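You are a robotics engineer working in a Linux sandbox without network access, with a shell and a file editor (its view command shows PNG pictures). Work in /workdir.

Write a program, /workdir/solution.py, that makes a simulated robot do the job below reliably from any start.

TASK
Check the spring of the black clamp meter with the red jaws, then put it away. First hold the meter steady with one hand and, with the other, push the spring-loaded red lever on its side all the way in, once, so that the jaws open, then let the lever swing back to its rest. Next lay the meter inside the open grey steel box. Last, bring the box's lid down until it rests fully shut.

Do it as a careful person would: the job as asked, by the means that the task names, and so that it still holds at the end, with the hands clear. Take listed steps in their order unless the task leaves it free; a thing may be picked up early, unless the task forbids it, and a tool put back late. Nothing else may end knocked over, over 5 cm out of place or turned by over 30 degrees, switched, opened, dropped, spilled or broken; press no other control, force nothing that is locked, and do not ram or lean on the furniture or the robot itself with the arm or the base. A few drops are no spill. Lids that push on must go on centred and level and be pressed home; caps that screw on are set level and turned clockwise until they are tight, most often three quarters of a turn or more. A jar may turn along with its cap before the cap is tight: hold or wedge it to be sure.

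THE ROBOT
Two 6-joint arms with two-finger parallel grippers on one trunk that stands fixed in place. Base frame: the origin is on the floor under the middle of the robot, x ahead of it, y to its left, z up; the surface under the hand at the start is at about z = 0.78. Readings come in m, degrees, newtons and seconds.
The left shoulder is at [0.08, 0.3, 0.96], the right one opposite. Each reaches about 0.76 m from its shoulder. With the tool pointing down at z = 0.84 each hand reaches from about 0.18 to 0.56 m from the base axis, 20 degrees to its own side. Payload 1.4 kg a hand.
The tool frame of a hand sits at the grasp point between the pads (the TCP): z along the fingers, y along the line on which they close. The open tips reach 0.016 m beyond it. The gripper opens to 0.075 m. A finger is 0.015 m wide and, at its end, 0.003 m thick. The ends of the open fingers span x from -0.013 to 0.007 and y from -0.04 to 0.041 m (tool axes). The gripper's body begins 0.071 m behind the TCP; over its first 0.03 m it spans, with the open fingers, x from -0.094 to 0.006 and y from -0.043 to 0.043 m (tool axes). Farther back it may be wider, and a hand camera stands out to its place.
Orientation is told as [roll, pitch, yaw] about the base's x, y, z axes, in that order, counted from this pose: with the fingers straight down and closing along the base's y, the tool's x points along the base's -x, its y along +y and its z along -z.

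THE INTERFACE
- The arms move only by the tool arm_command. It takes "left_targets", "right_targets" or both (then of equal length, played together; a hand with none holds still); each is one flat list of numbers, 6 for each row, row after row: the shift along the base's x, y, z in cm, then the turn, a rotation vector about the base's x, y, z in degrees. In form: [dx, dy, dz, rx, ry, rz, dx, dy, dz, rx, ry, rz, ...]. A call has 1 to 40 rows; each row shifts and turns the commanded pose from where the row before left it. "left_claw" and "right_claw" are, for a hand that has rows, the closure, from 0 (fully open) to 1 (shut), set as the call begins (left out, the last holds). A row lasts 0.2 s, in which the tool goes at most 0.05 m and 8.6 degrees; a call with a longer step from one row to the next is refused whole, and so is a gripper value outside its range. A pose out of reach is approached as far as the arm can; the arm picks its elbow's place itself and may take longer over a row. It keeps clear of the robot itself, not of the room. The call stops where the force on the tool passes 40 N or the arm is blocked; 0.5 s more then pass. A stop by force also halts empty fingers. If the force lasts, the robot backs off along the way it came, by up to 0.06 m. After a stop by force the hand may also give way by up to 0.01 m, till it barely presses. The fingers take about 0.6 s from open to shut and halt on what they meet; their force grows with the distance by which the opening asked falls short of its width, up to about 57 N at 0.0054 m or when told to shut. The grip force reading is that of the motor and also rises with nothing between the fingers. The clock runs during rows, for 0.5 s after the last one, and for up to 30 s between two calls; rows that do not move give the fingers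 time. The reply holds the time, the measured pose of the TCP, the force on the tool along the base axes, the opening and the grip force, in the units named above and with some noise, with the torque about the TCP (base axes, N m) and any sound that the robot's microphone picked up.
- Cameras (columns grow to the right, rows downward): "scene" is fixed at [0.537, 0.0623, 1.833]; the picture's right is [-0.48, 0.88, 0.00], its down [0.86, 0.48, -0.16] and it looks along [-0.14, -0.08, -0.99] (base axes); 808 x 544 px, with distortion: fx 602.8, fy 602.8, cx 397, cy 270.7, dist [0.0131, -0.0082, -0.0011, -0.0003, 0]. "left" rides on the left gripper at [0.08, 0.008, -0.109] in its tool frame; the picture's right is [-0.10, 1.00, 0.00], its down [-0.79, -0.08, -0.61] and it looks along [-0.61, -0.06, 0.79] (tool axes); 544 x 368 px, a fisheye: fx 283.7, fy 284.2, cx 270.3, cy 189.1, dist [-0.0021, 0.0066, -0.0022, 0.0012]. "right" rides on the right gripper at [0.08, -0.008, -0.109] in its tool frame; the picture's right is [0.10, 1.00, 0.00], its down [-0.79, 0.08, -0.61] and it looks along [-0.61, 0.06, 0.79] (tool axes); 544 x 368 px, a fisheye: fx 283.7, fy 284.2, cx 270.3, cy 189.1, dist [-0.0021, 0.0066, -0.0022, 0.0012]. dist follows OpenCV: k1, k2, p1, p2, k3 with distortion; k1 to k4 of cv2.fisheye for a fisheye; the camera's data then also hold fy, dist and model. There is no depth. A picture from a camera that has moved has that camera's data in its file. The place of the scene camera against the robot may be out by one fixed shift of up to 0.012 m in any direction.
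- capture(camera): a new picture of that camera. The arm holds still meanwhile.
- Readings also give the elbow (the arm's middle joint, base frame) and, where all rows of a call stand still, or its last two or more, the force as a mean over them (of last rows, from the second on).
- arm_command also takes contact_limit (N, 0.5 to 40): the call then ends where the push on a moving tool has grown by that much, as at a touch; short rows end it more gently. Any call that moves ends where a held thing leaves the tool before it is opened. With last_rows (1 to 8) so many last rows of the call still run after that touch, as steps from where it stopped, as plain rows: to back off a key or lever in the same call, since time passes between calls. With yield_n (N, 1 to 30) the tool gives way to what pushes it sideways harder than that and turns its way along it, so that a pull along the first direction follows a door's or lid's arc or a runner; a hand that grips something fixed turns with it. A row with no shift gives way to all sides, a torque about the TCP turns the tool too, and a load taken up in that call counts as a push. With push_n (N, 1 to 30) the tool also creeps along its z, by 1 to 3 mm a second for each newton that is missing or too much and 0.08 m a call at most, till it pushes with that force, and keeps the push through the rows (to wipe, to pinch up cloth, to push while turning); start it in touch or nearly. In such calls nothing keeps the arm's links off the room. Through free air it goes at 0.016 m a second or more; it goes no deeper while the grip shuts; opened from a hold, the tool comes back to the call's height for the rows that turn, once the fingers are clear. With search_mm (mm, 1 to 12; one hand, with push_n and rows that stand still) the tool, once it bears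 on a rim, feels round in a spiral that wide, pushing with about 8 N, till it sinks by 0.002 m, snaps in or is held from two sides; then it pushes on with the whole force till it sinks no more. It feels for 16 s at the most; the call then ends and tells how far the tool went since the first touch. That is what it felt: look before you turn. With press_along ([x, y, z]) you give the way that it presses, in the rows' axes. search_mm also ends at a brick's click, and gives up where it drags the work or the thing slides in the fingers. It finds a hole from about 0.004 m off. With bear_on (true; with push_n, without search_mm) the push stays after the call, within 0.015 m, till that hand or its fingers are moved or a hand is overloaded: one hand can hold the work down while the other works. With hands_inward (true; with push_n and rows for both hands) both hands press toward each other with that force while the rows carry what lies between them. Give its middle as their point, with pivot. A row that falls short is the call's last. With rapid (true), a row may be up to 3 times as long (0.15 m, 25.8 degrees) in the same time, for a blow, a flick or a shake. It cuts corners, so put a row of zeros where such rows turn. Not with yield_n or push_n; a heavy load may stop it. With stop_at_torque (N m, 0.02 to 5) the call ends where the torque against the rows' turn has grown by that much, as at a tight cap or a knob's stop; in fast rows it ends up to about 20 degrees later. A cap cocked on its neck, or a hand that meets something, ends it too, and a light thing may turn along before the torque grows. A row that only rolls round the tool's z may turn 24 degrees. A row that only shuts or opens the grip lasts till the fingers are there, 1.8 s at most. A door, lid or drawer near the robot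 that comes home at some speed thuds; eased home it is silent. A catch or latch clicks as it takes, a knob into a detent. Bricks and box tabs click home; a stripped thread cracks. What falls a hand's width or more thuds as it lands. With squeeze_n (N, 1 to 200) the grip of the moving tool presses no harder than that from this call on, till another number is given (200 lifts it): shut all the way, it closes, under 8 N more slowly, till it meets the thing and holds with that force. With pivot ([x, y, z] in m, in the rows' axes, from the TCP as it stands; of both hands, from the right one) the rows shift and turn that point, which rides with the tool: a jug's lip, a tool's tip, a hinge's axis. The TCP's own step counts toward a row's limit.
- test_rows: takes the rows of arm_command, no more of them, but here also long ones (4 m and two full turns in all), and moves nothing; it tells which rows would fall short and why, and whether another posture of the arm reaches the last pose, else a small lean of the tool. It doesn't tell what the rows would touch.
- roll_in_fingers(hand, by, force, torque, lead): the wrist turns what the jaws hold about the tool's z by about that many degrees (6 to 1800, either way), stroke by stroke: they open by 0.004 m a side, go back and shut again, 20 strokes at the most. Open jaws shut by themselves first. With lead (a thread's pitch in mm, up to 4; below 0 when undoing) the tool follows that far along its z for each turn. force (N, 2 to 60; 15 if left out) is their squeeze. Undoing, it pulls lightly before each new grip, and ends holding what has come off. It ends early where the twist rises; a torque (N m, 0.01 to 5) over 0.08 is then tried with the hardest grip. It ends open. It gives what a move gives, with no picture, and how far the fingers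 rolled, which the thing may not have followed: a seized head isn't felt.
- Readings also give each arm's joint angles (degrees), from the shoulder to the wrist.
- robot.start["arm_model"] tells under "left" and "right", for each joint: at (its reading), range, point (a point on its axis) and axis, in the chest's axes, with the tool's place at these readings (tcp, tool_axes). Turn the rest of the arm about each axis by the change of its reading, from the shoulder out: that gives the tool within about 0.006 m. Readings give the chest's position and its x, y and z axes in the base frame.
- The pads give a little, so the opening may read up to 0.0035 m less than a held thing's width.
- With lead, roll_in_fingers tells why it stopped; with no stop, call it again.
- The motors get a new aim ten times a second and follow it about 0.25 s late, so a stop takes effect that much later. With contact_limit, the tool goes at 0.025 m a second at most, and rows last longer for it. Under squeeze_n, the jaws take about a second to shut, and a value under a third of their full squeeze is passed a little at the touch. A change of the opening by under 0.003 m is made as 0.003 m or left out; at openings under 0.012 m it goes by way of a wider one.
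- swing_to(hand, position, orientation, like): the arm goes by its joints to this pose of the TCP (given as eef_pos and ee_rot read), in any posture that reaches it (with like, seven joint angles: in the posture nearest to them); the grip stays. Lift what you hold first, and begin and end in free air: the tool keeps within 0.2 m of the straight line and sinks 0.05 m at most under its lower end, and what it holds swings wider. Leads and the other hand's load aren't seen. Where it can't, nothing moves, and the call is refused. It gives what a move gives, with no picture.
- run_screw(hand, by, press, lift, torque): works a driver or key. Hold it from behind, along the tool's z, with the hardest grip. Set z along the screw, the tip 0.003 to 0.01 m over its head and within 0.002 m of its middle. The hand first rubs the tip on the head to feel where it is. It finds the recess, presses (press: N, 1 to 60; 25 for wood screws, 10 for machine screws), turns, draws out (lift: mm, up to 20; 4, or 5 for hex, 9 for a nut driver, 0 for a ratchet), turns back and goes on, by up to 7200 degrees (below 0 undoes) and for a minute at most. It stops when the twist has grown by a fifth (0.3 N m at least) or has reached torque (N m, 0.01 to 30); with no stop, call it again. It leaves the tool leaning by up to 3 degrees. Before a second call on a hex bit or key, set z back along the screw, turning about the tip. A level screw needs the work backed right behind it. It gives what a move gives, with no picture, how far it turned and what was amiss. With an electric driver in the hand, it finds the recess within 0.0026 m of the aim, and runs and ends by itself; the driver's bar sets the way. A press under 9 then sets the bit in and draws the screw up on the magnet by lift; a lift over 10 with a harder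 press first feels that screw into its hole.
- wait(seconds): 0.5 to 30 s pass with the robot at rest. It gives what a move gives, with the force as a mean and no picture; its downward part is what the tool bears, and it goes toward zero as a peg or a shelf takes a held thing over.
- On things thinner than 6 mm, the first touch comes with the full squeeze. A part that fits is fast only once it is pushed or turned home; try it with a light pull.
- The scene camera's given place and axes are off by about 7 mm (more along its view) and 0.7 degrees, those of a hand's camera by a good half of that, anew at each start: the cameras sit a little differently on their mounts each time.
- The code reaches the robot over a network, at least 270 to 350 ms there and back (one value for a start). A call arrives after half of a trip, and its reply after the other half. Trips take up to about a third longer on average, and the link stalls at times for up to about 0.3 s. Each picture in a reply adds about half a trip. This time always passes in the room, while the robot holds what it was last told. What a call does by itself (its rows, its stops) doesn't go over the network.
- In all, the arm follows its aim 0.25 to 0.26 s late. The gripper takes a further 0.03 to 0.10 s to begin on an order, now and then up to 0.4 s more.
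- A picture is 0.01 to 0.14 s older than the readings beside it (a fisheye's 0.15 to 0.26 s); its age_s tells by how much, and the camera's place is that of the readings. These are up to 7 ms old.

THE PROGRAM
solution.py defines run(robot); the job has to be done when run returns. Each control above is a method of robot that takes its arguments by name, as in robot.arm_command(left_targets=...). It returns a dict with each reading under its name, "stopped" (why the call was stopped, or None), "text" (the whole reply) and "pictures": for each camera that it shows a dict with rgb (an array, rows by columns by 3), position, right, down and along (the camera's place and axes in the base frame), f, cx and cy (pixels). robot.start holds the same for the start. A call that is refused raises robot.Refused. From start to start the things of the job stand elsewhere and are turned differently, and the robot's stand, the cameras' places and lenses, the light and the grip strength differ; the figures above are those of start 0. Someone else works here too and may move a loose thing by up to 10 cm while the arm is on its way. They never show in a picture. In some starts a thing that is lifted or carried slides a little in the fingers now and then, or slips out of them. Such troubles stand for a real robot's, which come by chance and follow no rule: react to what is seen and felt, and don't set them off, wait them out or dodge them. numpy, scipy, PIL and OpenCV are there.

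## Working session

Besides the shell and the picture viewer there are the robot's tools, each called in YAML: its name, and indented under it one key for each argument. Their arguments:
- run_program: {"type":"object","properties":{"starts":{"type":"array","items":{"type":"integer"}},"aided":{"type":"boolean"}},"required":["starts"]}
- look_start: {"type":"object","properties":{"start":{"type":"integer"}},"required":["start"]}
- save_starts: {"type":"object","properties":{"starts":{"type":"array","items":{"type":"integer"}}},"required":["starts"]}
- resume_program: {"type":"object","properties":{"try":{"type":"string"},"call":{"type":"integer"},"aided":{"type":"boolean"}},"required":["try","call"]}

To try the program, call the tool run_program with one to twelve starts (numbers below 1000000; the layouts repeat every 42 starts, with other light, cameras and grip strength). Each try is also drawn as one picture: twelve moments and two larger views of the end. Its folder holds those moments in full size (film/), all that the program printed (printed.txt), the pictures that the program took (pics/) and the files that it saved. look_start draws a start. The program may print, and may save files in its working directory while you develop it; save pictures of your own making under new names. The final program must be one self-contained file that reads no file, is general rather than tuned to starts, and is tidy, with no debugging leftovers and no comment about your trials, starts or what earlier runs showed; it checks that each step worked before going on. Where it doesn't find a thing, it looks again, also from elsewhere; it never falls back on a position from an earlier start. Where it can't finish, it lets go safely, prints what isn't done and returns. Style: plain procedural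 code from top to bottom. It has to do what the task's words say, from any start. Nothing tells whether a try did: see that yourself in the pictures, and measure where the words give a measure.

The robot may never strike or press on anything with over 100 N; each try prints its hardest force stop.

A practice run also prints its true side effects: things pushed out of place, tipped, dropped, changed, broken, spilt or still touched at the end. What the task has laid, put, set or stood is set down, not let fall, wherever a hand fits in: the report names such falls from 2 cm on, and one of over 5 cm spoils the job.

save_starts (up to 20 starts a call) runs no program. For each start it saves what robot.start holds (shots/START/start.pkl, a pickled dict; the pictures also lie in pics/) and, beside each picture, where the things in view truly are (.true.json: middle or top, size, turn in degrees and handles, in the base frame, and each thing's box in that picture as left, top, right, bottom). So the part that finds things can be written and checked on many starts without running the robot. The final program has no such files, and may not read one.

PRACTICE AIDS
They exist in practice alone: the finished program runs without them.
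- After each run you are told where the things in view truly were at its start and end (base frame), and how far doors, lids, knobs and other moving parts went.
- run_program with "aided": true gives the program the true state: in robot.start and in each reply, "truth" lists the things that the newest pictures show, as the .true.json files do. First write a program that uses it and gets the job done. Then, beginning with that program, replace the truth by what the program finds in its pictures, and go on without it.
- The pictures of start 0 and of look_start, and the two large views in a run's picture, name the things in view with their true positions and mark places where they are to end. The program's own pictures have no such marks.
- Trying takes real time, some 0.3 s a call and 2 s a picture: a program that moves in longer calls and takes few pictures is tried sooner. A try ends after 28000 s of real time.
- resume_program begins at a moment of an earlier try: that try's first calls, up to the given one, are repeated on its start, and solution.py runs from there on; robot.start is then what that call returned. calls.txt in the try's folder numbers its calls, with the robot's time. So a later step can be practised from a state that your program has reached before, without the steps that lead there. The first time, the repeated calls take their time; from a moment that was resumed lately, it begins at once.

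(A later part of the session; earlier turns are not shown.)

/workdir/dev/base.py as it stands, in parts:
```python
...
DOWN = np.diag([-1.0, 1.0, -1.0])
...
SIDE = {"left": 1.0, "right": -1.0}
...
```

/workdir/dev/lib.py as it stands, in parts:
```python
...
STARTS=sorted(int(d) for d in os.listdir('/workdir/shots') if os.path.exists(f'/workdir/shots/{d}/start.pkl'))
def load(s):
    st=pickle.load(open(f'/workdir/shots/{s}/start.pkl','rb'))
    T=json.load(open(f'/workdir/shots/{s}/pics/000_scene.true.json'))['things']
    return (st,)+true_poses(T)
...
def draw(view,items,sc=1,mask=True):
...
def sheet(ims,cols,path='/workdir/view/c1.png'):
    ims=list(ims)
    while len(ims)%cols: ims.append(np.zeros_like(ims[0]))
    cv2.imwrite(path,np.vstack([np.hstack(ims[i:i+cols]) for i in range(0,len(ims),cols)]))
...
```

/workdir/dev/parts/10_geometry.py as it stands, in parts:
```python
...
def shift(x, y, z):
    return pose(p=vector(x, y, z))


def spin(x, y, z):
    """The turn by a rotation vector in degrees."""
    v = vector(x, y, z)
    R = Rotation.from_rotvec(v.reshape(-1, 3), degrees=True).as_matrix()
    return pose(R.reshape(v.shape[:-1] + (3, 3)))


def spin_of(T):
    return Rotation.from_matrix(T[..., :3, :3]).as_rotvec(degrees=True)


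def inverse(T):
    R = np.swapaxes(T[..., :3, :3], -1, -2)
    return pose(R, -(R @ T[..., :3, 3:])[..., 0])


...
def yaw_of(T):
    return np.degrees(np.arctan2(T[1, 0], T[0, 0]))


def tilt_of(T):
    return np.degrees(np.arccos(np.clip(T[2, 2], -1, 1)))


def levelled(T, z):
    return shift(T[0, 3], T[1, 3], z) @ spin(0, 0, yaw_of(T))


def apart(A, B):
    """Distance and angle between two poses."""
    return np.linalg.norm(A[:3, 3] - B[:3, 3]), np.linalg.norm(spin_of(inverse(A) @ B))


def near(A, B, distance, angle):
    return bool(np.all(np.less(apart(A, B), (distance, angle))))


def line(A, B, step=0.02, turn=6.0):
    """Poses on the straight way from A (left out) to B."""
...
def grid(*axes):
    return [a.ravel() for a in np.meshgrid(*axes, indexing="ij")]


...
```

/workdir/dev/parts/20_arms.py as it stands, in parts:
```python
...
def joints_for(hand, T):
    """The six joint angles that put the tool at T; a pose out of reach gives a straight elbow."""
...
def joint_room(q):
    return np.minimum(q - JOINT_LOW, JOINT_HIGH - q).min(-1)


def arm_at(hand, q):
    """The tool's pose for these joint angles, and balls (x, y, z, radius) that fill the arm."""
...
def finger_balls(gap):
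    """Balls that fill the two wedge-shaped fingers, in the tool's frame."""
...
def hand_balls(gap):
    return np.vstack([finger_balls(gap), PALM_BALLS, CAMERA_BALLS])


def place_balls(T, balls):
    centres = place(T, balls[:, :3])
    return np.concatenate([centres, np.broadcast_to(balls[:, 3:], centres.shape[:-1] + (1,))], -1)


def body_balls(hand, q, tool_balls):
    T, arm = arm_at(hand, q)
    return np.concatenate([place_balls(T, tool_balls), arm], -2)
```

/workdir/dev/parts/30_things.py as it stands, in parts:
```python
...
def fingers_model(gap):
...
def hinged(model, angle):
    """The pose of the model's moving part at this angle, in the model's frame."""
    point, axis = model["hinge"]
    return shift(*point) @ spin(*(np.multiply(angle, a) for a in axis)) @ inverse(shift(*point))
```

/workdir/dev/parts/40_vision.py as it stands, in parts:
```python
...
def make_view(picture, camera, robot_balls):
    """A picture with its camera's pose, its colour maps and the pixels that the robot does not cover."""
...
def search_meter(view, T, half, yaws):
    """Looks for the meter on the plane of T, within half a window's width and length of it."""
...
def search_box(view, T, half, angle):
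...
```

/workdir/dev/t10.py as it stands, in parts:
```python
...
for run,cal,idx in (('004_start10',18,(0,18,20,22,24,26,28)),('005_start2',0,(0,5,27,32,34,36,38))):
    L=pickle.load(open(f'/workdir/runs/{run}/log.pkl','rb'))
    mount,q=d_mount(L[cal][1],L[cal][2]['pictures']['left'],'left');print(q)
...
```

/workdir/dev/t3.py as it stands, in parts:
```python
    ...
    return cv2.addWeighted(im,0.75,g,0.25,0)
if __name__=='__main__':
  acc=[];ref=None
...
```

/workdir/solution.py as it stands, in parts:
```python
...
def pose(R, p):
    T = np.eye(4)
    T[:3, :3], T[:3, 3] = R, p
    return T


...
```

```bash
cd /workdir/dev
cat > parts/50_clearance.py <<'E'
# ---------------------------------------------------------------- keeping clear
# What the program knows of the bench: the poses of the meter and the box, the lid's angle, the bench's near edge.

world = {"meter": None, "box": None, "lid": LID_OPEN, "edge": 0.33}

METER_BALLS = np.array([(x, y, 0, 0.015) for x in np.linspace(-0.0735, 0.0145, 5) for y in (-0.0155, 0.0155)]
                       + [(x, side * y, 0, 0.007) for x, y, _ in JAW[1:] for side in (-1, 1)]
                       + [(*point, LEVER_RADIUS) for point in LEVER[1:]])
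LID_HANDLE = (-0.05, -0.008, 0.078), (0.05, 0.008, 0.099)


def room_blocks():
    """Blocks (pose, low corner, high corner) for the robot's plate and the things along the back of the bench."""
    back = shift(world["edge"], 0, TABLE)
    return [(np.eye(4), (-0.2, -0.42, 0.5), (0.13, 0.42, 0.88)), (back, (0.345, -0.7, 0), (1, -0.2, 0.06)),
            (back, (0.4, 0.2, 0), (1, 0.8, 0.12)), (back, (0.44, -1, 0), (1, 1, 0.25))]


def wall_blocks():
    (x, y, z), inner = BOX_BASE[1], np.subtract(BOX_BASE[1], 0.004)
    return [(world["box"] @ spin(0, 0, turn), low, (x, y, z))
            for turn in (0, 180) for low in ((inner[0], -y, 0), (-x, inner[1], 0))]


def lid_blocks(angle):
    return [(world["box"] @ hinged(BOX, angle), *block) for block in (BOX_LID, LID_HANDLE)]


def box_blocks():
    return [(world["box"], *BOX_BASE)] + lid_blocks(world["lid"])


def meter_blocks():
    return [(world["meter"], *METER_BODY), (world["meter"], (-0.015, -0.048, -0.015), (0.087, 0.032, 0.006))]


def clearance(balls, blocks):
    """The least distance from each set of balls to the blocks."""
    balls = balls.astype(np.float32)
    least = np.full(balls.shape[:-1], 1, np.float32)
    for T, low, high in blocks:
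        into = inverse(T @ shift(*np.add(low, high) / 2)).astype(np.float32)
        x, y, z = (abs(balls[..., :3] @ into[k, :3] + into[k, 3]) - np.float32(high[k] - low[k]) / 2 for k in range(3))
        outside = np.sqrt(np.maximum(x, 0) ** 2 + np.maximum(y, 0) ** 2 + np.maximum(z, 0) ** 2)
        least = np.minimum(least, outside + np.minimum(np.maximum(np.maximum(x, y), z), 0))
    return (least - balls[..., 3]).min(-1)


def between(a, b):
    """The least distance between two sets of balls."""
    a, b = a.astype(np.float32), b.astype(np.float32)
    squares = (np.sum(a[..., :3] ** 2, -1)[..., None] + np.sum(b[..., :3] ** 2, -1)[..., None, :]
               - 2 * a[..., :3] @ np.swapaxes(b[..., :3], -1, -2))
    return (np.sqrt(np.maximum(squares, 0)) - a[..., 3:] - b[..., None, :, 3]).min((-1, -2))


def lowest(balls):
    return (balls[..., 2] - balls[..., 3]).min(-1)


def want(value, least, enough):
    """A cost: none from enough on, growing to 1 at least, and infinite short of that."""
    short = (enough - value) / (enough - least)
    return np.where(short > 1, np.inf, np.maximum(short, 0) ** 2)


def reach_cost(hand, T, tool_balls, blocks, least=0.012, enough=0.05):
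    """How badly each pose of the tool suits the arm's joints and the room round it."""
    q = joints_for(hand, T)
    cost = want(np.minimum(joint_room(q + [0, 0, 4, 0, 0, 0]), q[..., 2] - JOINT_LOW[2] + 3), 3, 15)
    good = np.isfinite(cost)
    cost[good] += 2 * want(clearance(body_balls(hand, q[good], tool_balls), blocks), least, enough)
    return cost


E
cat > parts/60_meter_plans.py <<'E'
# ---------------------------------------------------------------- planning the work on the meter
# Grips and pushes are poses of the tool in the meter's frame.

HELD_GAP, RELEASE_GAP = 0.057, 0.068
HOVER = 0.06


def grip_at(turn, pitch, front):
    """Fingers round the meter's body, their tips just off the bench, behind the lever by as much as front tells."""
    T = spin(0, 0, turn) @ DOWN @ spin(0, pitch, 0)
    balls = place_balls(T, finger_balls(OPEN))
    balls[:, 2] -= lowest(balls)
    low = balls[balls[:, 2] < 0.022]
    return shift(front - (low[:, 0] + low[:, 3]).max(), 0, -0.0095 - lowest(place_balls(T, finger_balls(OPEN)))) @ T


def push_at(turn, lean, pitch):
    """Shut fingers that lean away from the meter and hold the end of the lever all the way in."""
    T = spin(lean, 0, 0) @ spin(0, pitch, 0) @ spin(0, 0, turn) @ DOWN
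    balls = place_balls(T, finger_balls(0))
    rise = -0.0105 - lowest(balls)
    low = balls[balls[:, 2] + rise < 0.004]
    return shift(-0.002 - (low[:, 0] + low[:, 3]).max(), -0.032 - (low[:, 1] + low[:, 3]).max(), rise) @ T


GRIPS = [(grip_at(turn, pitch, front), (pitch / 40) ** 2 + 5 * (-0.032 - front))
         for turn, pitches, fronts in ((180, (-30, -15, 0, 15, 30), (-0.032, -0.05)), (0, (-30, -15, 0, 15), (-0.032,)))
         for pitch in pitches for front in fronts]
PUSHES = [(push_at(turn, lean, pitch), ((lean - 22) / 18) ** 2 + (pitch / 50) ** 2)
          for turn in (180, 0) for lean in (15, 25, 35, 45) for pitch in (-15, 0, 15, 30)]
PUSH_START, PUSH_HOVER = shift(0, -0.028, 0), shift(0, -0.04, 0.045)


def grip_costs(places):
    """The cost of each grip (last index) with each hand (first index) on the meter at each of its places."""
    blocks, T = box_blocks() + room_blocks(), places[:, None] @ np.array([grip for grip, _ in GRIPS])
    return np.array([np.maximum(*(reach_cost(hand, shift(0, 0, up) @ T, hand_balls(OPEN), blocks) for up in (0, HOVER)))
                     + [cost for _, cost in GRIPS] for hand in SIDE])


def check_costs(places, grips):
    """For each place of the meter: the cost of the best way to hold it and push its lever there, and that way."""
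    holds, pushes = (np.array([T for T, _ in ways]) for ways in (GRIPS, PUSHES))
    gaps = between(place_balls(holds, hand_balls(HELD_GAP))[:, None], place_balls(pushes, hand_balls(0)))
    pair = 2 * want(gaps, 0.01, 0.03) + [cost for _, cost in PUSHES]
    usable, blocks = np.isfinite(pair).any(0), box_blocks() + room_blocks()
    total = np.full((len(places), 2) + pair.shape, np.inf)
    for k, holder in enumerate(SIDE):
        held = np.isfinite(grips[k]).any(1)
        push = np.maximum(*(reach_cost(OTHER[holder], places[held, None] @ stage @ pushes[usable], hand_balls(0), blocks)
                            for stage in (np.eye(4), PUSH_HOVER)))
        total[np.ix_(held, [k], range(len(holds)), usable)] = (grips[k, held, :, None] + pair[:, usable] + push[:, None])[:, None]
    hands, hold, push = np.unravel_index(total.reshape(len(places), -1).argmin(1), total.shape[1:])
    cost = total[np.arange(len(places)), hands, hold, push]
    for k, holder in enumerate(SIDE):
        i = np.isfinite(cost) & (hands == k)
        arms = [body_balls(hand, joints_for(hand, places[i] @ T), hand_balls(gap))
                for hand, T, gap in ((holder, holds[hold[i]], HELD_GAP), (OTHER[holder], pushes[push[i]], 0))]
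        cost[i] += want(np.minimum(between(arms[0][:, -14:], arms[1]), between(arms[0], arms[1][:, -14:])), 0.015, 0.05)
    return cost, [(list(SIDE)[k], holds[g], pushes[p]) for k, g, p in zip(hands, hold, push)]


def bench_places():
    """Places for the meter on the free bench, and what speaks against each."""
    x, y, yaw = grid(world["edge"] + np.arange(0.04, 0.23, 0.02), np.arange(-0.3, 0.31, 0.025), range(0, 360, 15))
    places = shift(x, y, METER_Z) @ spin(0, 0, yaw)
    balls = place_balls(places, METER_BALLS)
    cost = (want(clearance(balls, box_blocks() + room_blocks()), 0.025, 0.06)
            + want(balls[:, :10, 0].min(1) - world["edge"], 0.02, 0.045))
    return places[np.isfinite(cost)], cost[np.isfinite(cost)]


def box_places():
    """Places for the meter in the box, and the cost of each grip with each hand there."""
    x, y, yaw, turn, roll = grid(np.arange(-0.03, 0.031, 0.015), np.arange(-0.03, 0.031, 0.015),
                                 np.arange(-30, 31, 10), (0, 180), (-16, -8, 0, 8, 16))
    places = (world["box"] @ shift(x, y, 0.019 + 0.022 * np.sin(np.radians(abs(roll))))
              @ spin(0, 0, yaw + turn) @ spin(roll, 0, 0))
    cost = 2 * want(clearance(place_balls(places, METER_BALLS), wall_blocks()), 0.008, 0.025) + (roll / 10) ** 2
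    places, cost = places[np.isfinite(cost)], cost[np.isfinite(cost)]
    blocks, T = wall_blocks() + lid_blocks(world["lid"]) + room_blocks(), places[:, None] @ np.array([g for g, _ in GRIPS])
    grips = [np.max([reach_cost(hand, shift(0, 0, up) @ T, hand_balls(RELEASE_GAP), blocks, 0.007, 0.03)
                     for up in (0, 0.07)], 0) + [c for _, c in GRIPS] for hand in SIDE]
    return places, np.array(grips) + cost[:, None]


def carry_costs(grips, ends):
    """The cost from each place on, if the meter is carried away from it and set down at one of the ends."""
    return 1.5 + (grips + ends.min(1, keepdims=True)).min((0, 2))


def next_step(checked):
    """The next thing to do with the meter: ("check", holder, grip, push) or ("carry", hand, grip, place, boxed)."""
    places, wary = bench_places()
    places, wary = np.concatenate([world["meter"][None], places]), np.r_[0, wary]
    grips = grip_costs(places)
    inside, ends = box_places()
    onward = carry_costs(grips, ends)
    for _ in range(2):
        onward = np.minimum(onward, carry_costs(grips, grips + (wary + onward)[:, None]))
    if not checked:
        check, ways = check_costs(places, grips)
        onward = stay = 2 * check + np.minimum(onward, 20)
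        for _ in range(2):
            onward = np.minimum(onward, carry_costs(grips, grips + (wary + onward)[:, None]))
        if np.isfinite(stay[0]) and stay[0] <= onward[0] + 1:
            return ("check", *ways[0], stay[0])
        inside, ends = inside[:0], ends[:, :0]
    way = 0.5 * np.linalg.norm(places[1:, :2, 3] - places[0, :2, 3], axis=1)
    total = grips[:, :1] + np.concatenate([ends, (grips + (wary + onward)[:, None])[:, 1:] + way[:, None]], 1)
    if np.isinf(total.min()):
        return None
    k, i, g = np.unravel_index(total.argmin(), total.shape)
    return "carry", list(SIDE)[k], GRIPS[g][0], np.concatenate([inside, places[1:]])[i], i < len(inside), total.min()


E
cat > t11.py <<'E'
from lib import *
import sys
def edge_of(s):
    T=json.load(open(f'/workdir/shots/{s}/pics/000_left.true.json'))['things']+json.load(open(f'/workdir/shots/{s}/pics/000_right.true.json'))['things']+json.load(open(f'/workdir/shots/{s}/pics/000_scene.true.json'))['things']
    c=[t['centre'][0] for t in T if t['name']=='wooden bit case']
    return c[0]-0.48 if c else 0.33
def gname(G): return [i for i,(g,_) in enumerate(GRIPS) if np.allclose(g,G)][0]
def pname(G): return [i for i,(g,_) in enumerate(PUSHES) if np.allclose(g,G)][0]
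if __name__=='__main__':
  for s in [int(a) for a in sys.argv[1:]] or STARTS:
    st,M,B=load(s)
    if M is None: print(s,'no meter');continue
    world.update(meter=M,box=B,edge=edge_of(s));checked=False;out=[];t=time.time()
    for n in range(7):
        step=next_step(checked)
        if step is None: out.append('NONE');break
        if step[0]=='check':
            checked=True;out.append('check %s g%d p%d %.1f'%(step[1][0],gname(step[2]),pname(step[3]),step[-1]))
        else:
            world['meter']=P=step[3]
            if step[4]: P=inverse(B)@P
            out.append('%s g%d %s(%.2f %.2f %d %d) %.1f'%(step[1][0],gname(step[2]),'BOX' if step[4] else '',P[0,3],P[1,3],yaw_of(P),tilt_of(P),step[-1]))
            if step[4]: break
    print(s,'e%.2f M(%.2f %.2f %d) B(%.2f %.2f %d)'%(world['edge'],M[0,3],M[1,3],yaw_of(M),B[0,3],B[1,3],yaw_of(B)),' | '.join(out),'%.0fs'%(time.time()-t),flush=True)
E
python t11.py 0 2 10
```

```text
0 e0.33 M(0.50 -0.25 83) B(0.57 0.15 89) r g4 (0.41 -0.25 -120 0) 7.1 | check r g5 p25 7.0 | r g2 (0.43 -0.12 -45 0) 3.4 | l g11 BOX(0.00 -0.02 -170 8) 1.3 3s
2 e0.28 M(0.40 -0.28 75) B(0.45 0.07 -10) r g4 (0.36 -0.25 -120 0) 5.2 | check r g5 p25 5.2 | r g4 BOX(0.02 -0.02 -9 0) 1.5 3s
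10 e0.28 M(0.44 -0.09 135) B(0.39 0.25 -91) r g4 (0.34 -0.07 135 0) 4.4 | check r g9 p7 4.2 | l g2 BOX(0.00 0.00 180 0) 0.6 5s
```

```bash
cd /workdir/dev; python - <<'E'
s=open('parts/60_meter_plans.py').read()
s=s.replace('HELD_GAP, RELEASE_GAP = 0.057, 0.068','HELD_GAP = 0.057').replace('hand_balls(RELEASE_GAP)','hand_balls(OPEN)')
s=s.replace('shift(0, -0.04, 0.045)','shift(0, -0.055, 0.05)')
s=s.replace('''pushes[usable], hand_balls(0), blocks)
                            for stage in (np.eye(4), PUSH_HOVER)))''','''pushes[usable], hand_balls(gap), blocks)
                            for stage, gap in ((np.eye(4), 0), (PUSH_START, 0), (PUSH_HOVER, OPEN))))''')
s=s.replace('push = np.maximum(*(reach_cost(OTHER','push = np.maximum.reduce(list(reach_cost(OTHER')
s=s.replace('blocks, T = box_blocks() + room_blocks(), places[:, None] @ np.array([grip','blocks, T = wall_blocks() + lid_blocks(world["lid"]) + room_blocks(), places[:, None] @ np.array([grip')
open('parts/60_meter_plans.py','w').write(s)
s=open('parts/50_clearance.py').read()
s+='''def route(hand, start, goal, tool_balls, blocks, other_arm, low):
    """Poses of the tool on a free way from start to goal, or None. With low it stays near the bench."""
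    def cost_of(q):
        balls = body_balls(hand, q, tool_balls)
        gap = np.minimum(clearance(balls, blocks), lowest(balls) - TABLE + 0.012)
        gap = np.minimum(gap, between(balls[..., ::2, :], other_arm) - 0.005)
        least = np.minimum(0.012, gap[..., [0, -1]].min(-1, keepdims=True) - 0.003)
        steps = np.linalg.norm(np.diff(balls[..., [0, -4, -9], :3], axis=-3), axis=-1).mean(-1)
        steps += 0.001 * abs(np.diff(q[..., 5]))
        weight = 1 + 6 * want(gap, least, 0.055) + low * 25 * (lowest(balls) - TABLE)
        return np.sum((steps + 1e-6) * weight[..., 1:], -1)

    def joined(knots, n):
        s = np.linspace(0, 1, n, endpoint=False)[:, None]
        legs = [knots[..., k, None, :] * (1 - s) + knots[..., k + 1, None, :] * s for k in range(3)]
        return np.concatenate(legs + [knots[..., 3:, :]], -2)

    ends, chance = joints_for(hand, np.array([start, goal])), np.random.default_rng(0)
    for n, width in ((120, 0.08), (400, 0.16)):
        along, turned = np.sort(chance.uniform(-0.15, 1.15, (2, n, 2)), -1).clip(0, 1)[..., None]
        detour = chance.normal(0, 1, (n, 2, 3)) * np.linspace(0, width, n)[:, None, None]
        detour[..., 2] = abs(detour[..., 2]) * (0.4 if low else 1.5)
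        vias = arm_at(hand, ends[0] + turned * (ends[1] - ends[0]))[0]
        vias[..., :3, 3] = start[:3, 3] + along * (goal[:3, 3] - start[:3, 3]) + detour
        knots = np.insert(np.tile(ends, (n, 1, 1)), [1, 1], joints_for(hand, vias).clip(JOINT_LOW + 4, JOINT_HIGH - 4), 1)
        fine = joined(knots[np.argsort(cost_of(joined(knots, 8)))[:12]], 40)
        cost = cost_of(fine)
        if np.isfinite(cost.min()):
            poses = arm_at(hand, fine[cost.argmin()])[0]
            return list(poses)
    return None


'''
open('parts/50_clearance.py','w').write(s)
E
cat > parts/70_robot.py <<'E'
# ---------------------------------------------------------------- moving
# The true tool lies a little off its reading. Each hand keeps the height and the turn that its camera last showed.

link = {"robot": None, "reading": None, "scene_shift": np.eye(4)}
hands = {hand: {"rise": 0.0, "twist": np.zeros(3), "mount": None, "mount_match": 0.0, "load": None} for hand in SIDE}
PARK = np.array([-55.0, 0, 112, 48, 90, 0])


class Setback(Exception):
    """A step did not work; the hands let go and the job is taken up again from what is seen."""


def reading(hand, name):
    return link["reading"][f"{hand}_{name}"]


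def read_tool(hand):
    turn = Rotation.from_euler("xyz", reading(hand, "ee_rot"), degrees=True).as_matrix()
    return pose(turn, reading(hand, "eef_pos")) @ DOWN


def tool(hand):
    return shift(0, 0, hands[hand]["rise"]) @ read_tool(hand) @ spin(*hands[hand]["twist"])


def as_read(hand, T):
    """The reading at which the tool is truly at T. The turn is made good only as far as the joints allow."""
    options = shift(0, 0, -hands[hand]["rise"]) @ T @ spin(*np.outer(-hands[hand]["twist"], np.linspace(1, 0, 5)))
    room = joint_room(joints_for(hand, options) + [0, 0, 4, 0, 0, 0])
    return options[np.argmax(np.minimum(room, 0))]


def arm_now(hand):
    return body_balls(hand, np.delete(reading(hand, "joint angles"), 2), hand_balls(reading(hand, "finger_gap")))


def command(hand, rows, **options):
    link["reading"] = link["robot"].arm_command(**{f"{hand}_targets": [float(v) for v in np.ravel(rows)]}, **options)
    return link["reading"]["stopped"]


def follow(hand, poses, step=0.03, **options):
    """Moves the tool through the poses, at an even pace. Gives the reason if the robot stopped on the way."""
    way = [read_tool(hand)]
    for T in poses:
        way += list(line(way[-1], as_read(hand, T), step / 4, 1.5))
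    effort = np.cumsum([0] + [max(np.divide(apart(A, B), (step, 6))) for A, B in zip(way, way[1:])])
    marks = np.linspace(0, effort[-1], 2 + int(effort[-1]))[1:-1]
    way = np.array([way[k] for k in [0, *np.searchsorted(effort, marks), -1]])
    rows = np.c_[100 * np.diff(way[:, :3, 3], axis=0), spin_of(way[1:] @ inverse(way[:-1]))]
    for first in range(0, len(rows), 40):
        stopped = command(hand, rows[first:first + 40], **options)
        if stopped:
            return stopped
    return None


def move(hand, T, step=0.03, within=0.002):
    """Moves the tool straight to T and takes up the lag of the soft joints."""
    for _ in range(3):
        if near(read_tool(hand), as_read(hand, T), within, 500 * within):
            return
        stopped = follow(hand, [T], step)
        if stopped:
            raise Setback(f"the {hand} hand was stopped ({stopped})")


def travel(hand, T, within=0.003):
    """Moves the tool to T round all that is in the way."""
    load = hands[hand]["load"]
    balls, blocks = hand_balls(reading(hand, "finger_gap")), room_blocks()
    if world["box"] is not None:
        blocks += box_blocks()
    if load is not None:
        balls = np.vstack([balls, place_balls(load, METER_BALLS)])
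    elif world["meter"] is not None:
        blocks += meter_blocks()
    way = route(hand, tool(hand), T, balls, blocks, arm_now(OTHER[hand])[::2], load is not None)
    if way is None:
        raise Setback(f"the {hand} hand has no free way")
    stopped = follow(hand, way, 0.035 if load is None else 0.025)
    if stopped:
        raise Setback(f"the {hand} hand was stopped ({stopped})")
    move(hand, T, within=within)


def set_fingers(hand, closure):
    if abs(reading(hand, "finger_gap") - OPEN * (1 - closure)) > 0.002:
        command(hand, np.zeros(6), **{f"{hand}_claw": closure})


def park(hand):
    T = arm_at(hand, PARK)[0]
    if not near(tool(hand), T, 0.05, 20):
        travel(hand, T, within=0.04)


# ---------------------------------------------------------------- looking

MODELS = {"meter": METER, "box": BOX}


def given_camera(picture):
    axes = np.array([picture["right"], picture["down"], picture["along"]]).T
    return pose(Rotation.from_matrix(axes).as_matrix(), picture["position"])


def find_mount(hand, picture):
    """Works out from the outline of the open fingers where the hand's camera truly sits."""
    if hands[hand]["mount_match"] < 0.9 and reading(hand, "finger_gap") > 0.07:
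        view = make_view(picture, given_camera(picture), np.zeros((0, 4)))
        found = locate(view, fingers_model(reading(hand, "finger_gap")), read_tool(hand), 0,
                       (0.003, 0.003, 0.006, 0.2, 0.2, 0.2, 0.1), view["camera"], span=8)
        if found["match"] >= hands[hand]["mount_match"]:
            hands[hand].update(mount=inverse(found["pose"]) @ view["camera"], mount_match=found["match"])


def look(camera):
    picture = link["robot"].capture(camera=camera)["pictures"][camera]
    balls = [arm_now(hand) + [0, 0, 0, 0.012 if camera == "scene" else 0.004] for hand in SIDE if hand != camera]
    if camera == "scene":
        return make_view(picture, link["scene_shift"] @ given_camera(picture), np.vstack(balls))
    find_mount(camera, picture)
    own = np.vstack([finger_balls(reading(camera, "finger_gap")), PALM_BALLS]) + [0, 0, 0, 0.002]
    return make_view(picture, tool(camera) @ hands[camera]["mount"], np.vstack(balls + [place_balls(tool(camera), own)]))


def best_of(fits):
    return max(fits, key=lambda found: found["score"])


def in_box(T):
    return bool(np.all(abs((inverse(world["box"]) @ T)[:2, 3]) < BOX_BASE[1][:2]))


def resting(name, T):
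    """The pose put level at the height at which the thing rests there."""
    if name == "box":
        return levelled(T, TABLE)
    return levelled(T, METER_Z + 0.004 * (world["box"] is not None and in_box(T)))


def survey(names=("box", "meter")):
    """Looks from above. Gives the names of the things that were seen; the others stay where they were last seen."""
    view, seen = look("scene"), []
    for name in names:
        def fit_at(T):
            return locate(view, MODELS[name], resting(name, T), world["lid"] * (name == "box"),
                          (0.01, 0.01, 0.004, 1, 1, 5, 0.1), span=8)

        fits = [] if world[name] is None else [fit_at(world[name])]
        if not fits or fits[0]["match"] < 0.75:
            middle, half = shift(0.48, 0, METER_Z), (0.24, 0.46)
            fits += map(fit_at, search_box(view, middle, half, world["lid"]) if name == "box"
                        else search_meter(view, middle, half, range(0, 360, 8)))
        found = best_of(fits)
        if found["match"] > 0.6 and found["points"] > 80:
            world[name] = resting(name, found["pose"])
            world["from_above"].add(name)
            seen.append(name)
    return seen


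def adopt(hand, name, T):
    """Takes over what the hand's camera saw of a resting thing: where it is, and how the hand lies off its reading."""
    old, new = world[name], resting(name, T)
    same = near(old, new, 0.04, 8)
    level = levelled(old if same else new, old[2, 3])
    true_tool = level @ inverse(T) @ tool(hand)
    world[name] = shift(*(tool(hand) - true_tool)[:2, 3], 0) @ level
    hands[hand].update(rise=(true_tool - read_tool(hand))[2, 3], twist=spin_of(inverse(read_tool(hand)) @ true_tool))
    if name in world["from_above"]:
        world["from_above"].remove(name)
        if same:
            change = shift(*(world[name] - old)[:2, 3], 0)
            link["scene_shift"] = change @ link["scene_shift"]
            world.update({other: change @ world[other] for other in world["from_above"]})
    return same


def spot_meter(hand):
    """Looks at the resting meter with the hand's camera. Tells whether it lies about where it was thought to be."""
    view = look(hand)

    def fit_at(T):
        return locate(view, METER, T, 0, (0.008, 0.008, 0.006, 3, 3, 4, 0.1), shift(*tool(hand)[:3, 3]), span=12)

    found = fit_at(world["meter"])
    if found["match"] < 0.75:
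        found = best_of([found, *map(fit_at, search_meter(view, world["meter"], (0.13, 0.13), range(0, 360, 8)))])
    if found["match"] < 0.6 or found["points"] < 60:
        raise Setback(f"the {hand} hand does not see the meter")
    return adopt(hand, "meter", found["pose"])


def check_load(hand, view):
    """Measures how the meter lies in the fingers."""
    if not 0.05 < reading(hand, "finger_gap") < 0.061:
        raise Setback("the meter is not between the fingers")
    found = locate(view, METER, tool(hand) @ hands[hand]["load"], 0, (0.006, 0.002, 0.005, 1.5, 6, 1.5, 0.1), tool(hand), span=12)
    if found["match"] > 0.5:
        hands[hand]["load"] = inverse(tool(hand)) @ found["pose"]


E
cat > parts/80_task.py <<'E'
# ---------------------------------------------------------------- the job


def take(hand, grip):
    """Shuts the hand's fingers on the meter where it lies."""
    set_fingers(hand, 0)
    travel(hand, shift(0, 0, HOVER) @ world["meter"] @ grip, within=0.01)
    for up in (HOVER, 0.032):
        if not spot_meter(hand):
            raise Setback("the meter has been moved")
        move(hand, shift(0, 0, max(up - 0.028, 0.032)) @ world["meter"] @ grip)
    follow(hand, [world["meter"] @ grip], 0.008, contact_limit=20)
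    spot_meter(hand)
    if not near(tool(hand), world["meter"] @ grip, 0.014, 10):
        raise Setback("the fingers did not get round the meter")
    move(hand, world["meter"] @ grip)
    set_fingers(hand, 1)
    hands[hand]["load"] = inverse(tool(hand)) @ world["meter"]
    check_load(hand, look(hand))


def release(hand, up):
    if hands[hand]["load"] is not None:
        world["meter"] = resting("meter", tool(hand) @ hands[hand]["load"])
        hands[hand]["load"] = None
    set_fingers(hand, 0)
    follow(hand, [shift(0, 0, up) @ tool(hand)], 0.02)


def carry(hand, grip, target):
    take(hand, grip)
    move(hand, shift(0, 0, 0.025) @ tool(hand), 0.012, within=0.01)
    travel(hand, shift(0, 0, 0.025) @ target @ inverse(hands[hand]["load"]))
    check_load(hand, look(hand))
    follow(hand, [shift(0, 0, -0.004) @ target @ inverse(hands[hand]["load"])], 0.005, contact_limit=15)
    release(hand, HOVER)


E
sed -i 's/"edge": 0.33}/"edge": 0.33, "from_above": set()}/' parts/50_clearance.py
cat > debug.py <<'E'
# ================= development only
import pickle,warnings,time
warnings.simplefilter('ignore')
np.set_printoptions(precision=1,suppress=True,linewidth=200)
LOG=[]
def _err(A,B): return np.round(np.r_[(A[:3,3]-B[:3,3])*1000,spin_of(A@inverse(B))],1)
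TRUTH={}
def _truth(r):
    for t in r.get('truth',[]):
        if t['name']=='clamp meter': TRUTH['meter']=shift(*t['centre'])@spin(0,0,t['yaw'])
        if t['name']=='cash box' and 'centre' in t: TRUTH['box']=shift(*t['centre'][:2],TABLE)@spin(0,0,t['yaw'])
        if t['name']=='cash box lid': TRUTH['lid']=t['now']
        if t['name']=='clamp meter jaw lever': TRUTH['lever']=t['now']
class Spy:
    def __init__(s,robot): s.r=robot;s.start=robot.start;s.Refused=robot.Refused;s.n=0;_truth(robot.start)
    def __getattr__(s,name):
        def f(**kw):
            r=getattr(s.r,name)(**kw);s.n+=1;_truth(r)
            LOG.append({'n':s.n,'name':name,'kw':kw,'reply':r,'reading':link['reading'],'world':pickle.dumps(world),'hands':pickle.dumps(hands),'shift':link['scene_shift'],'truth':dict(TRUTH)})
            extra=[l for l in r['text'].split('\n') if l and not any(l.startswith(k) for k in ('t:','left_','right_','chest','left joints','right joints','pic','['))]
            if name=='capture':
                if VERBOSE>1: print(s.n,'cap',kw['camera'],'lever',TRUTH.get('lever'),'lid',TRUTH.get('lid'))
            else:
                h='left' if 'left_targets' in kw else 'right'
                if VERBOSE>1 or r['stopped'] or any('heard' in l for l in extra):
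                    print(s.n,'t%.0f'%r['t'],h[0],len(kw.get(h+'_targets',[]))//6,r['stopped'],np.array(r[h+'_eef_pos'])*1000,'F',np.array(r[h+'_force']),'gap %.1f'%(1000*r[h+'_finger_gap']),' '.join(extra)[:150])
            return r
        return f
VERBOSE=2
_adopt=adopt
def adopt(hand,name,T):
    same=_adopt(hand,name,T)
    print('  adopt',hand,name,same,'rise %.1f'%(1000*hands[hand]['rise']),'twist',hands[hand]['twist'],'mount %.2f'%hands[hand]['mount_match'],'err',_err(world[name],TRUTH[name])[[0,1,5]] if name in TRUTH else '')
    return same
_locate=locate
LAST=[]
def locate(view,model,*a,**k):
    f=_locate(view,model,*a,**k)
    if LOG: LOG[-1].setdefault('fits',[]).append(('meter' if model is METER else 'box' if model is BOX else 'fingers',view['camera'],f))
    if VERBOSE>1 and view['model']=='fisheye' and (model is METER or model is BOX): print('  fit','meter' if model is METER else 'box','%.2f'%f['match'],f['points'],'angle %.1f'%f['angle'],'moving %d'%f['moving'])
    return f
_run=run
def run(robot):
    try: _run(Spy(robot))
    finally: pickle.dump(LOG,open('log.pkl','wb'))
E
cat > exp4.py <<'E'
def run(robot):
    link.update(robot=robot,reading=robot.start)
    for hand in SIDE: find_mount(hand,robot.start['pictures'][hand])
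    link['reading']=robot.arm_command(left_targets=[0,0,3,0,0,0]*4,right_targets=[0,0,3,0,0,0]*4)
    world['edge']=0.28
    survey()
    for hand in SIDE: park(hand)
    print(survey(),_err(world['meter'],TRUTH['meter']),_err(world['box'],TRUTH['box']))
    for _ in range(3):
        step=next_step(False);print(step[0],step[1],step[-1])
        if step[0]=='check': break
        carry(*step[1:4]);park(step[1]);survey()
    _,holder,grip,push,_=step;pusher=OTHER[holder]
    take(holder,grip)
    travel(pusher,world['meter']@PUSH_HOVER@push,within=0.01)
    spot_meter(pusher)
    set_fingers(pusher,1)
    move(pusher,world['meter']@shift(0,0,0.015)@PUSH_START@push)
    spot_meter(pusher)
    move(pusher,world['meter']@PUSH_START@push)
    spot_meter(pusher)
    move(pusher,world['meter']@PUSH_START@push)
    look('scene')
    d=world['meter'][:3,1]*100
    for s in (0.012,0.005,0.005,0.005,0.003,0.003,0.003):
        n=int(np.ceil(s/0.003))
        command(pusher,[np.r_[d*s/n,0,0,0]]*n+[np.zeros(6)]*3)
        print('  pusher in meter',_err(inverse(world['meter'])@tool(pusher),push),'holder',_err(inverse(world['meter'])@tool(holder),grip),reading(holder,'force'))
        for h in (pusher,holder):
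            v=look(h)
            best_of([locate(v,METER,world['meter'],a,(0.003,0.003,0.003,1,1,2,5),shift(*tool(h)[:3,3]),span=8) for a in (6,18)])
    look('scene')
    move(pusher,world['meter']@PUSH_START@push,0.008,within=0.004)
    spot_meter(pusher)
    move(pusher,world['meter']@PUSH_HOVER@push,within=0.01)
    park(pusher)
    release(holder,HOVER)
    look('scene')
E
python - <<'E'
import glob
src=''.join(open(f).read() for f in sorted(glob.glob('/workdir/dev/parts/*.py')))
open('/workdir/solution.py','w').write(src+open('/workdir/dev/exp4.py').read()+open('/workdir/dev/debug.py').read())
E
cat > t12.py <<'E'
from lib import *
st,M,B=load(10)
class Fake:
    def arm_command(s,**kw):
        h='left' if 'left_targets' in kw else 'right'
        T=read_tool(h);rows=np.reshape(kw[h+'_targets'],(-1,6))
        assert len(rows)<=40 and np.linalg.norm(rows[:,:3],axis=1).max()<5 and np.linalg.norm(rows[:,3:],axis=1).max()<8.6,rows
        for r in rows:
            T=pose((spin(*r[3:])@T)[:3,:3],T[:3,3]+r[:3]/100)
        print(h,len(rows),T[:3,3],joints_for(h,T))
        r=dict(link['reading']);r['stopped']=None
        r[h+'_eef_pos']=T[:3,3];r[h+'_ee_rot']=Rotation.from_matrix((T@DOWN)[:3,:3]).as_euler('xyz',degrees=True);r[h+'_joint angles']=np.insert(joints_for(h,T),2,0)
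        return r
link.update(robot=Fake(),reading=st);world.update(meter=M,box=B,edge=0.28)
for h in SIDE: follow(h,[shift(0,0,0.12)@tool(h)])
for h in SIDE: t=time.time();park(h);print(time.time()-t)
step=next_step(False)
travel(step[1],shift(0,0,HOVER)@M@step[2])
hands[step[1]]['load']=inverse(step[2])
travel(step[1],shift(0,0,0.025)@step[3]@step[2])
E
python t12.py
```

```text
left 5 [0.3995 0.2977 1.006 ] [ 0.2261 25.35   67.3835 86.5684 89.5967 -0.2739]
right 5 [ 0.3977 -0.3003  1.0043] [-0.2196 25.3229 67.9012 86.5775 89.5992 -0.2196]
left 13 [0.2381 0.5543 0.947 ] [-55.   0. 112.  48.  90.   0.]
0.2562754154205322
right 12 [ 0.2381 -0.5543  0.947 ] [-55.   0. 112.  48.  90.  -0.]
0.17090153694152832
right 15 [ 0.4636 -0.1206  0.8615] [18.8389 46.1712 66.9499 66.879  90.     63.8389]
right 5 [ 0.3738 -0.0945  0.8265] [27.5413 34.6477 95.0683 50.284  90.     57.5413]
```

run_program:
  starts: [10]
  aided: true

```text
start 10: the program crashed; ended at 50 s after 24 calls; force stops 0; side effects: clamp meter is still touched; picture: runs/006_start10/film.png
truly, at the start (base frame, m): clamp meter middle [0.436, -0.093, 0.795], turned 135.0 degrees; clamp meter jaw lever middle [0.422, -0.042, 0.795], turned to -0.0 degrees (shut 0.0, open 24.0); cash box top [0.394, 0.249, 0.784], turned -91.0 degrees; cash box lid middle [0.524, 0.247, 0.914], turned to 105.0 degrees (shut 0.0, open 105.0); cash box middle [0.394, 0.249, 0.806], turned -91.0 degrees; bit case latch middle [0.642, -0.411, 0.825], turned to -0.0 degrees (shut 0.0, open 100.0); inner red case latch middle [0.691, 0.426, 0.864], turned to 0.0 degrees (shut 0.0, open 110.0); bit case lid middle [0.764, -0.397, 0.835], turned to -0.0 degrees (shut 0.0, open 100.0); wooden bit case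 middle [0.76, -0.398, 0.804], turned -83.0 degrees; grinding point middle [0.813, -0.28, 0.813], turned -84.0 degrees; grinding point middle [0.815, -0.298, 0.813], turned -83.0 degrees; grinding point middle [0.818, -0.316, 0.813], turned -83.0 degrees; grinding point middle [0.82, -0.334, 0.813], turned -83.0 degrees; grinding point middle [0.826, -0.389, 0.813], turned -83.0 degrees; grinding point middle [0.828, -0.407, 0.813], turned -83.0 degrees
truly, at the end (base frame, m): clamp meter middle [0.436, -0.093, 0.795], turned 136.0 degrees; clamp meter jaw lever middle [0.422, -0.042, 0.795], turned to -0.0 degrees (shut 0.0, open 24.0); cash box top [0.394, 0.249, 0.784], turned -91.0 degrees; cash box lid middle [0.524, 0.247, 0.914], turned to 105.0 degrees (shut 0.0, open 105.0); cash box middle [0.394, 0.249, 0.806], turned -91.0 degrees; bit case latch middle [0.642, -0.411, 0.825], turned to -0.0 degrees (shut 0.0, open 100.0); grinding point middle [0.813, -0.28, 0.813], turned -84.0 degrees; grinding point middle [0.815, -0.298, 0.813], turned -83.0 degrees; grinding point middle [0.818, -0.316, 0.813], turned -83.0 degrees; grinding point middle [0.82, -0.334, 0.813], turned -83.0 degrees; wooden bit case middle [0.76, -0.398, 0.804], turned -83.0 degrees; bit case lid middle [0.764, -0.397, 0.835], turned to -0.0 degrees (shut 0.0, open 100.0); drain extension tube middle [0.887, 0.051, 0.868], turned -90.0 degrees; lot tag middle [0.887, 0.039, 0.953], its own corners [[0.817, 0.052, 0.952], [0.913, -0.027, 0.955], [0.956, 0.026, 0.953], [0.86, 0.104, 0.951]], 100% lying open; sink drain middle [0.897, 0.136, 0.832], turned -90.0 degrees; carton end flap middle [0.843, 0.117, 1.03], turned to -0.1 degrees (shut -70.0, open 40.0)
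truly, parts that move: clamp meter jaw lever turns from 0 (shut) to 24 (open) degrees: -0 at the start, -0 to -0 on the way, -0 at the end; cash box lid turns from 0 (shut) to 105 (open) degrees: 105 at the start, 105 to 105 on the way, 105 at the end; bit case latch turns from 0 (shut) to 100 (open) degrees: -0 at the start, -0 to -0 on the way, -0 at the end; inner red case latch turns from 0 (shut) to 110 (open) degrees: 0 at the start, 0 to 0 on the way, 0 at the end; bit case lid turns from 0 (shut) to 100 (open) degrees: -0 at the start, -0 to -0 on the way, -0 at the end; carton end flap turns from -70 (shut) to 40 (open) degrees: -0.1 at the start, -0.1 to -0.1 on the way, -0.1 at the end; carton bottom flap turns from -100 (shut) to 30 (open) degrees: 0.1 at the start, 0.1 to 0.1 on the way, 0.1 at the end
] mount 1.00 err [-0.1  5.8 -0.1]
11 t27 r 5 None [ 480.2 -130.   802.2] F [-0.1 -0.6  2.2] gap 75.1 
12 cap right lever -0.0 lid 105.0
  fit meter 0.73 138 angle 0.0 moving 17
  fit meter 0.73 138 angle 0.0 moving 17
  fit meter 0.06 197 angle 0.0 moving 0
  fit meter 0.13 192 angle 0.0 moving 0
  fit meter 0.04 191 angle -0.0 moving 3
  fit meter 0.04 163 angle 0.0 moving 0
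  fit meter 0.07 163 angle 0.0 moving 0
  adopt right meter True rise 2.7 twist [-0.8  0.1  2.3] mount 1.00 err [-0.2  5.3 -0.1]
13 t30 r 1 None [ 478.2 -131.7  797. ] F [-13.1  -3.    1.6] gap 75.1 
14 t31 r 1 None [ 477.8 -130.6  797.5] F [-7.2 -2.2  0.2] gap 75.1 
15 t32 r 1 None [ 478.  -129.6  798. ] F [11.6  2.   0.6] gap 74.8 
16 t34 r 1 None [ 477.6 -130.4  797.9] F [-2.5 -0.4  0.4] gap 59.8 
17 cap right lever -0.0 lid 105.0
  fit meter 0.82 121 angle 0.0 moving 17
18 t42 l 29 None [509.9 -24.  858. ] F [-0.6  0.5  1.3] gap 75.1 
19 cap left lever -0.0 lid 105.0
  fit meter 0.64 131 angle 0.0 moving 25
  fit meter 0.43 148 angle -0.0 moving 11
  fit meter 0.21 143 angle -0.0 moving 21
  fit meter 0.18 176 angle 0.0 moving 3
  fit meter 0.38 161 angle 0.0 moving 15
  fit meter 0.12 182 angle -0.0 moving 7
  fit meter 0.08 211 angle 0.0 moving 5
  adopt left meter True rise -7.4 twist [-1.4  4.2 -0.2] mount 0.84 err [-0.2 -9.9 -0.1]
20 t46 l 1 None [510.2 -24.3 857.2] F [-3.1  1.7  0. ] gap 0.0 
21 t47 l 2 None [488.6 -57.3 809.5] F [10.2 -4.4  0.1] gap 0.0 
22 t48 l 1 None [491.2 -61.8 821.5] F [10.1 -6.2 -2.5] gap 0.0 
23 t49 l 1 None [489.7 -60.6 821.3] F [ 3.  -0.9 -2.3] gap 0.0 
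24 cap left lever -0.0 lid 105.0
  fit meter 0.55 166 angle 0.0 moving 33
  fit meter 0.54 166 angle 0.0 moving 32
  fit meter 0.24 206 angle -0.0 moving 15
  fit meter 0.17 165 angle 0.0 moving 9
  fit meter 0.36 95 angle 0.0 moving 12
  fit meter 0.14 189 angle 0.0 moving 9
  fit meter 0.34 84 angle -0.0 moving 17
Traceback (most recent call last):
  File "solution.py", line 1057, in run
    try: _run(Spy(robot))
         ~~~~^^^^^^^^^^^^
  File "solution.py", line 994, in run
    spot_meter(pusher)
    ~~~~~~~~~~^^^^^^^^
  File "solution.py", line 925, in spot_meter
    raise Setback(f"the {hand} hand does not see the meter")
<run_path>.Setback: the left hand does not see the meter
```

```bash
cd /workdir/dev; cat > show.py <<'E'
"""show.py run [n n n...] : captures of a run with best fits"""
from lib import *
import sys
def get(run):
    d=glob.glob(f'/workdir/runs/{run}*')[0]
    return pickle.load(open(d+'/log.pkl','rb'))
def restore(e):
    world.clear();world.update(pickle.loads(e['world']));hands.update(pickle.loads(e['hands']));link['reading']=e['reading'];link['scene_shift']=e['shift']
    class R:
        def capture(s,camera): return e['reply']
    link['robot']=R()
    return look(e['kw']['camera'])
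if __name__=='__main__':
    L=get(sys.argv[1]);ns=[int(a) for a in sys.argv[2:]];ims=[]
    for e in L:
        if e['name']!='capture' or (ns and e['n'] not in ns): continue
        v=restore(e);items=[];txt=''
        for name in ('meter','box'):
            F=[f for f in e.get('fits',[]) if f[0]==name]
            if F:
                _,v['camera'],f=max(F,key=lambda f:f[2]['score']);items.append((MODELS[name],f['pose'],f['angle'],(0,255,0) if name=='meter' else (0,255,255)));txt+=' %s %.2f/%d'%(name,f['match'],f['points'])
        im=draw(v,items,1,os.environ.get('MASK','0')=='1')
        if im.shape[0]!=368: im=cv2.resize(im,(544,368),interpolation=cv2.INTER_AREA)
        cv2.putText(im,'%d %s'%(e['n'],e['kw']['camera'])+txt,(5,360),0,0.55,(255,255,0),1,cv2.LINE_AA);ims.append(im)
    sheet(ims,min(len(ims),4 if len(ims)>9 else 3))
E
wc -l parts/*; cat ../runs/006_start10/printed.txt | head -24; MASK=1 python show.py 006
```

```text
   88 parts/10_geometry.py
   93 parts/20_arms.py
  103 parts/30_things.py
  225 parts/40_vision.py
  108 parts/50_clearance.py
  116 parts/60_meter_plans.py
  204 parts/70_robot.py
   38 parts/80_task.py
  975 total
1 t2 l 4 None [ 399.2  297.6 1005.1] F [-4.8 -1.  -3.1] gap 75.1 
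2 cap scene lever -0.0 lid 105.0
3 t9 l 13 None [239.9 553.7 946.8] F [3.1 5.  1.7] gap 75.1 
4 t12 r 12 None [ 238.7 -555.7  953.4] F [1.4 0.7 1.3] gap 75.1 
5 cap scene lever -0.0 lid 105.0
['box', 'meter'] [-13.8   7.3   0.    0.    0.   -0.1] [-15.2   3.3   0.    0.    0.   -0.5]
check right 6.667312880084404
6 t21 r 15 None [ 465.8 -130.   859.1] F [-6.1 -1.5 -0.1] gap 75.1 
7 cap right lever -0.0 lid 105.0
  fit meter 0.93 180 angle 0.0 moving 34
  adopt right meter True rise 3.0 twist [-0.3  0.8  2. ] mount 1.00 err [-0.5  4.9 -0.1]
8 t23 r 2 None [ 478.5 -129.1  833.2] F [-12.7  -3.3   0.8] gap 75.1 
9 t24 r 1 None [ 479.1 -129.9  832.1] F [ 3.7 -0.5  0.5] gap 75.1 
10 cap right lever -0.0 lid 105.0
  fit meter 0.84 157 angle 0.0 moving 23
  adopt right meter True rise 2.9 twist [-0.5  0.9  2.1] mount 1.00 err [-0.1  5.8 -0.1]
11 t27 r 5 None [ 480.2 -130.   802.2] F [-0.1 -0.6  2.2] gap 75.1 
12 cap right lever -0.0 lid 105.0
  fit meter 0.73 138 angle 0.0 moving 17
  fit meter 0.73 138 angle 0.0 moving 17
  fit meter 0.06 197 angle 0.0 moving 0
  fit meter 0.13 192 angle 0.0 moving 0
  fit meter 0.04 191 angle -0.0 moving 3
  fit meter 0.04 163 angle 0.0 moving 0
```

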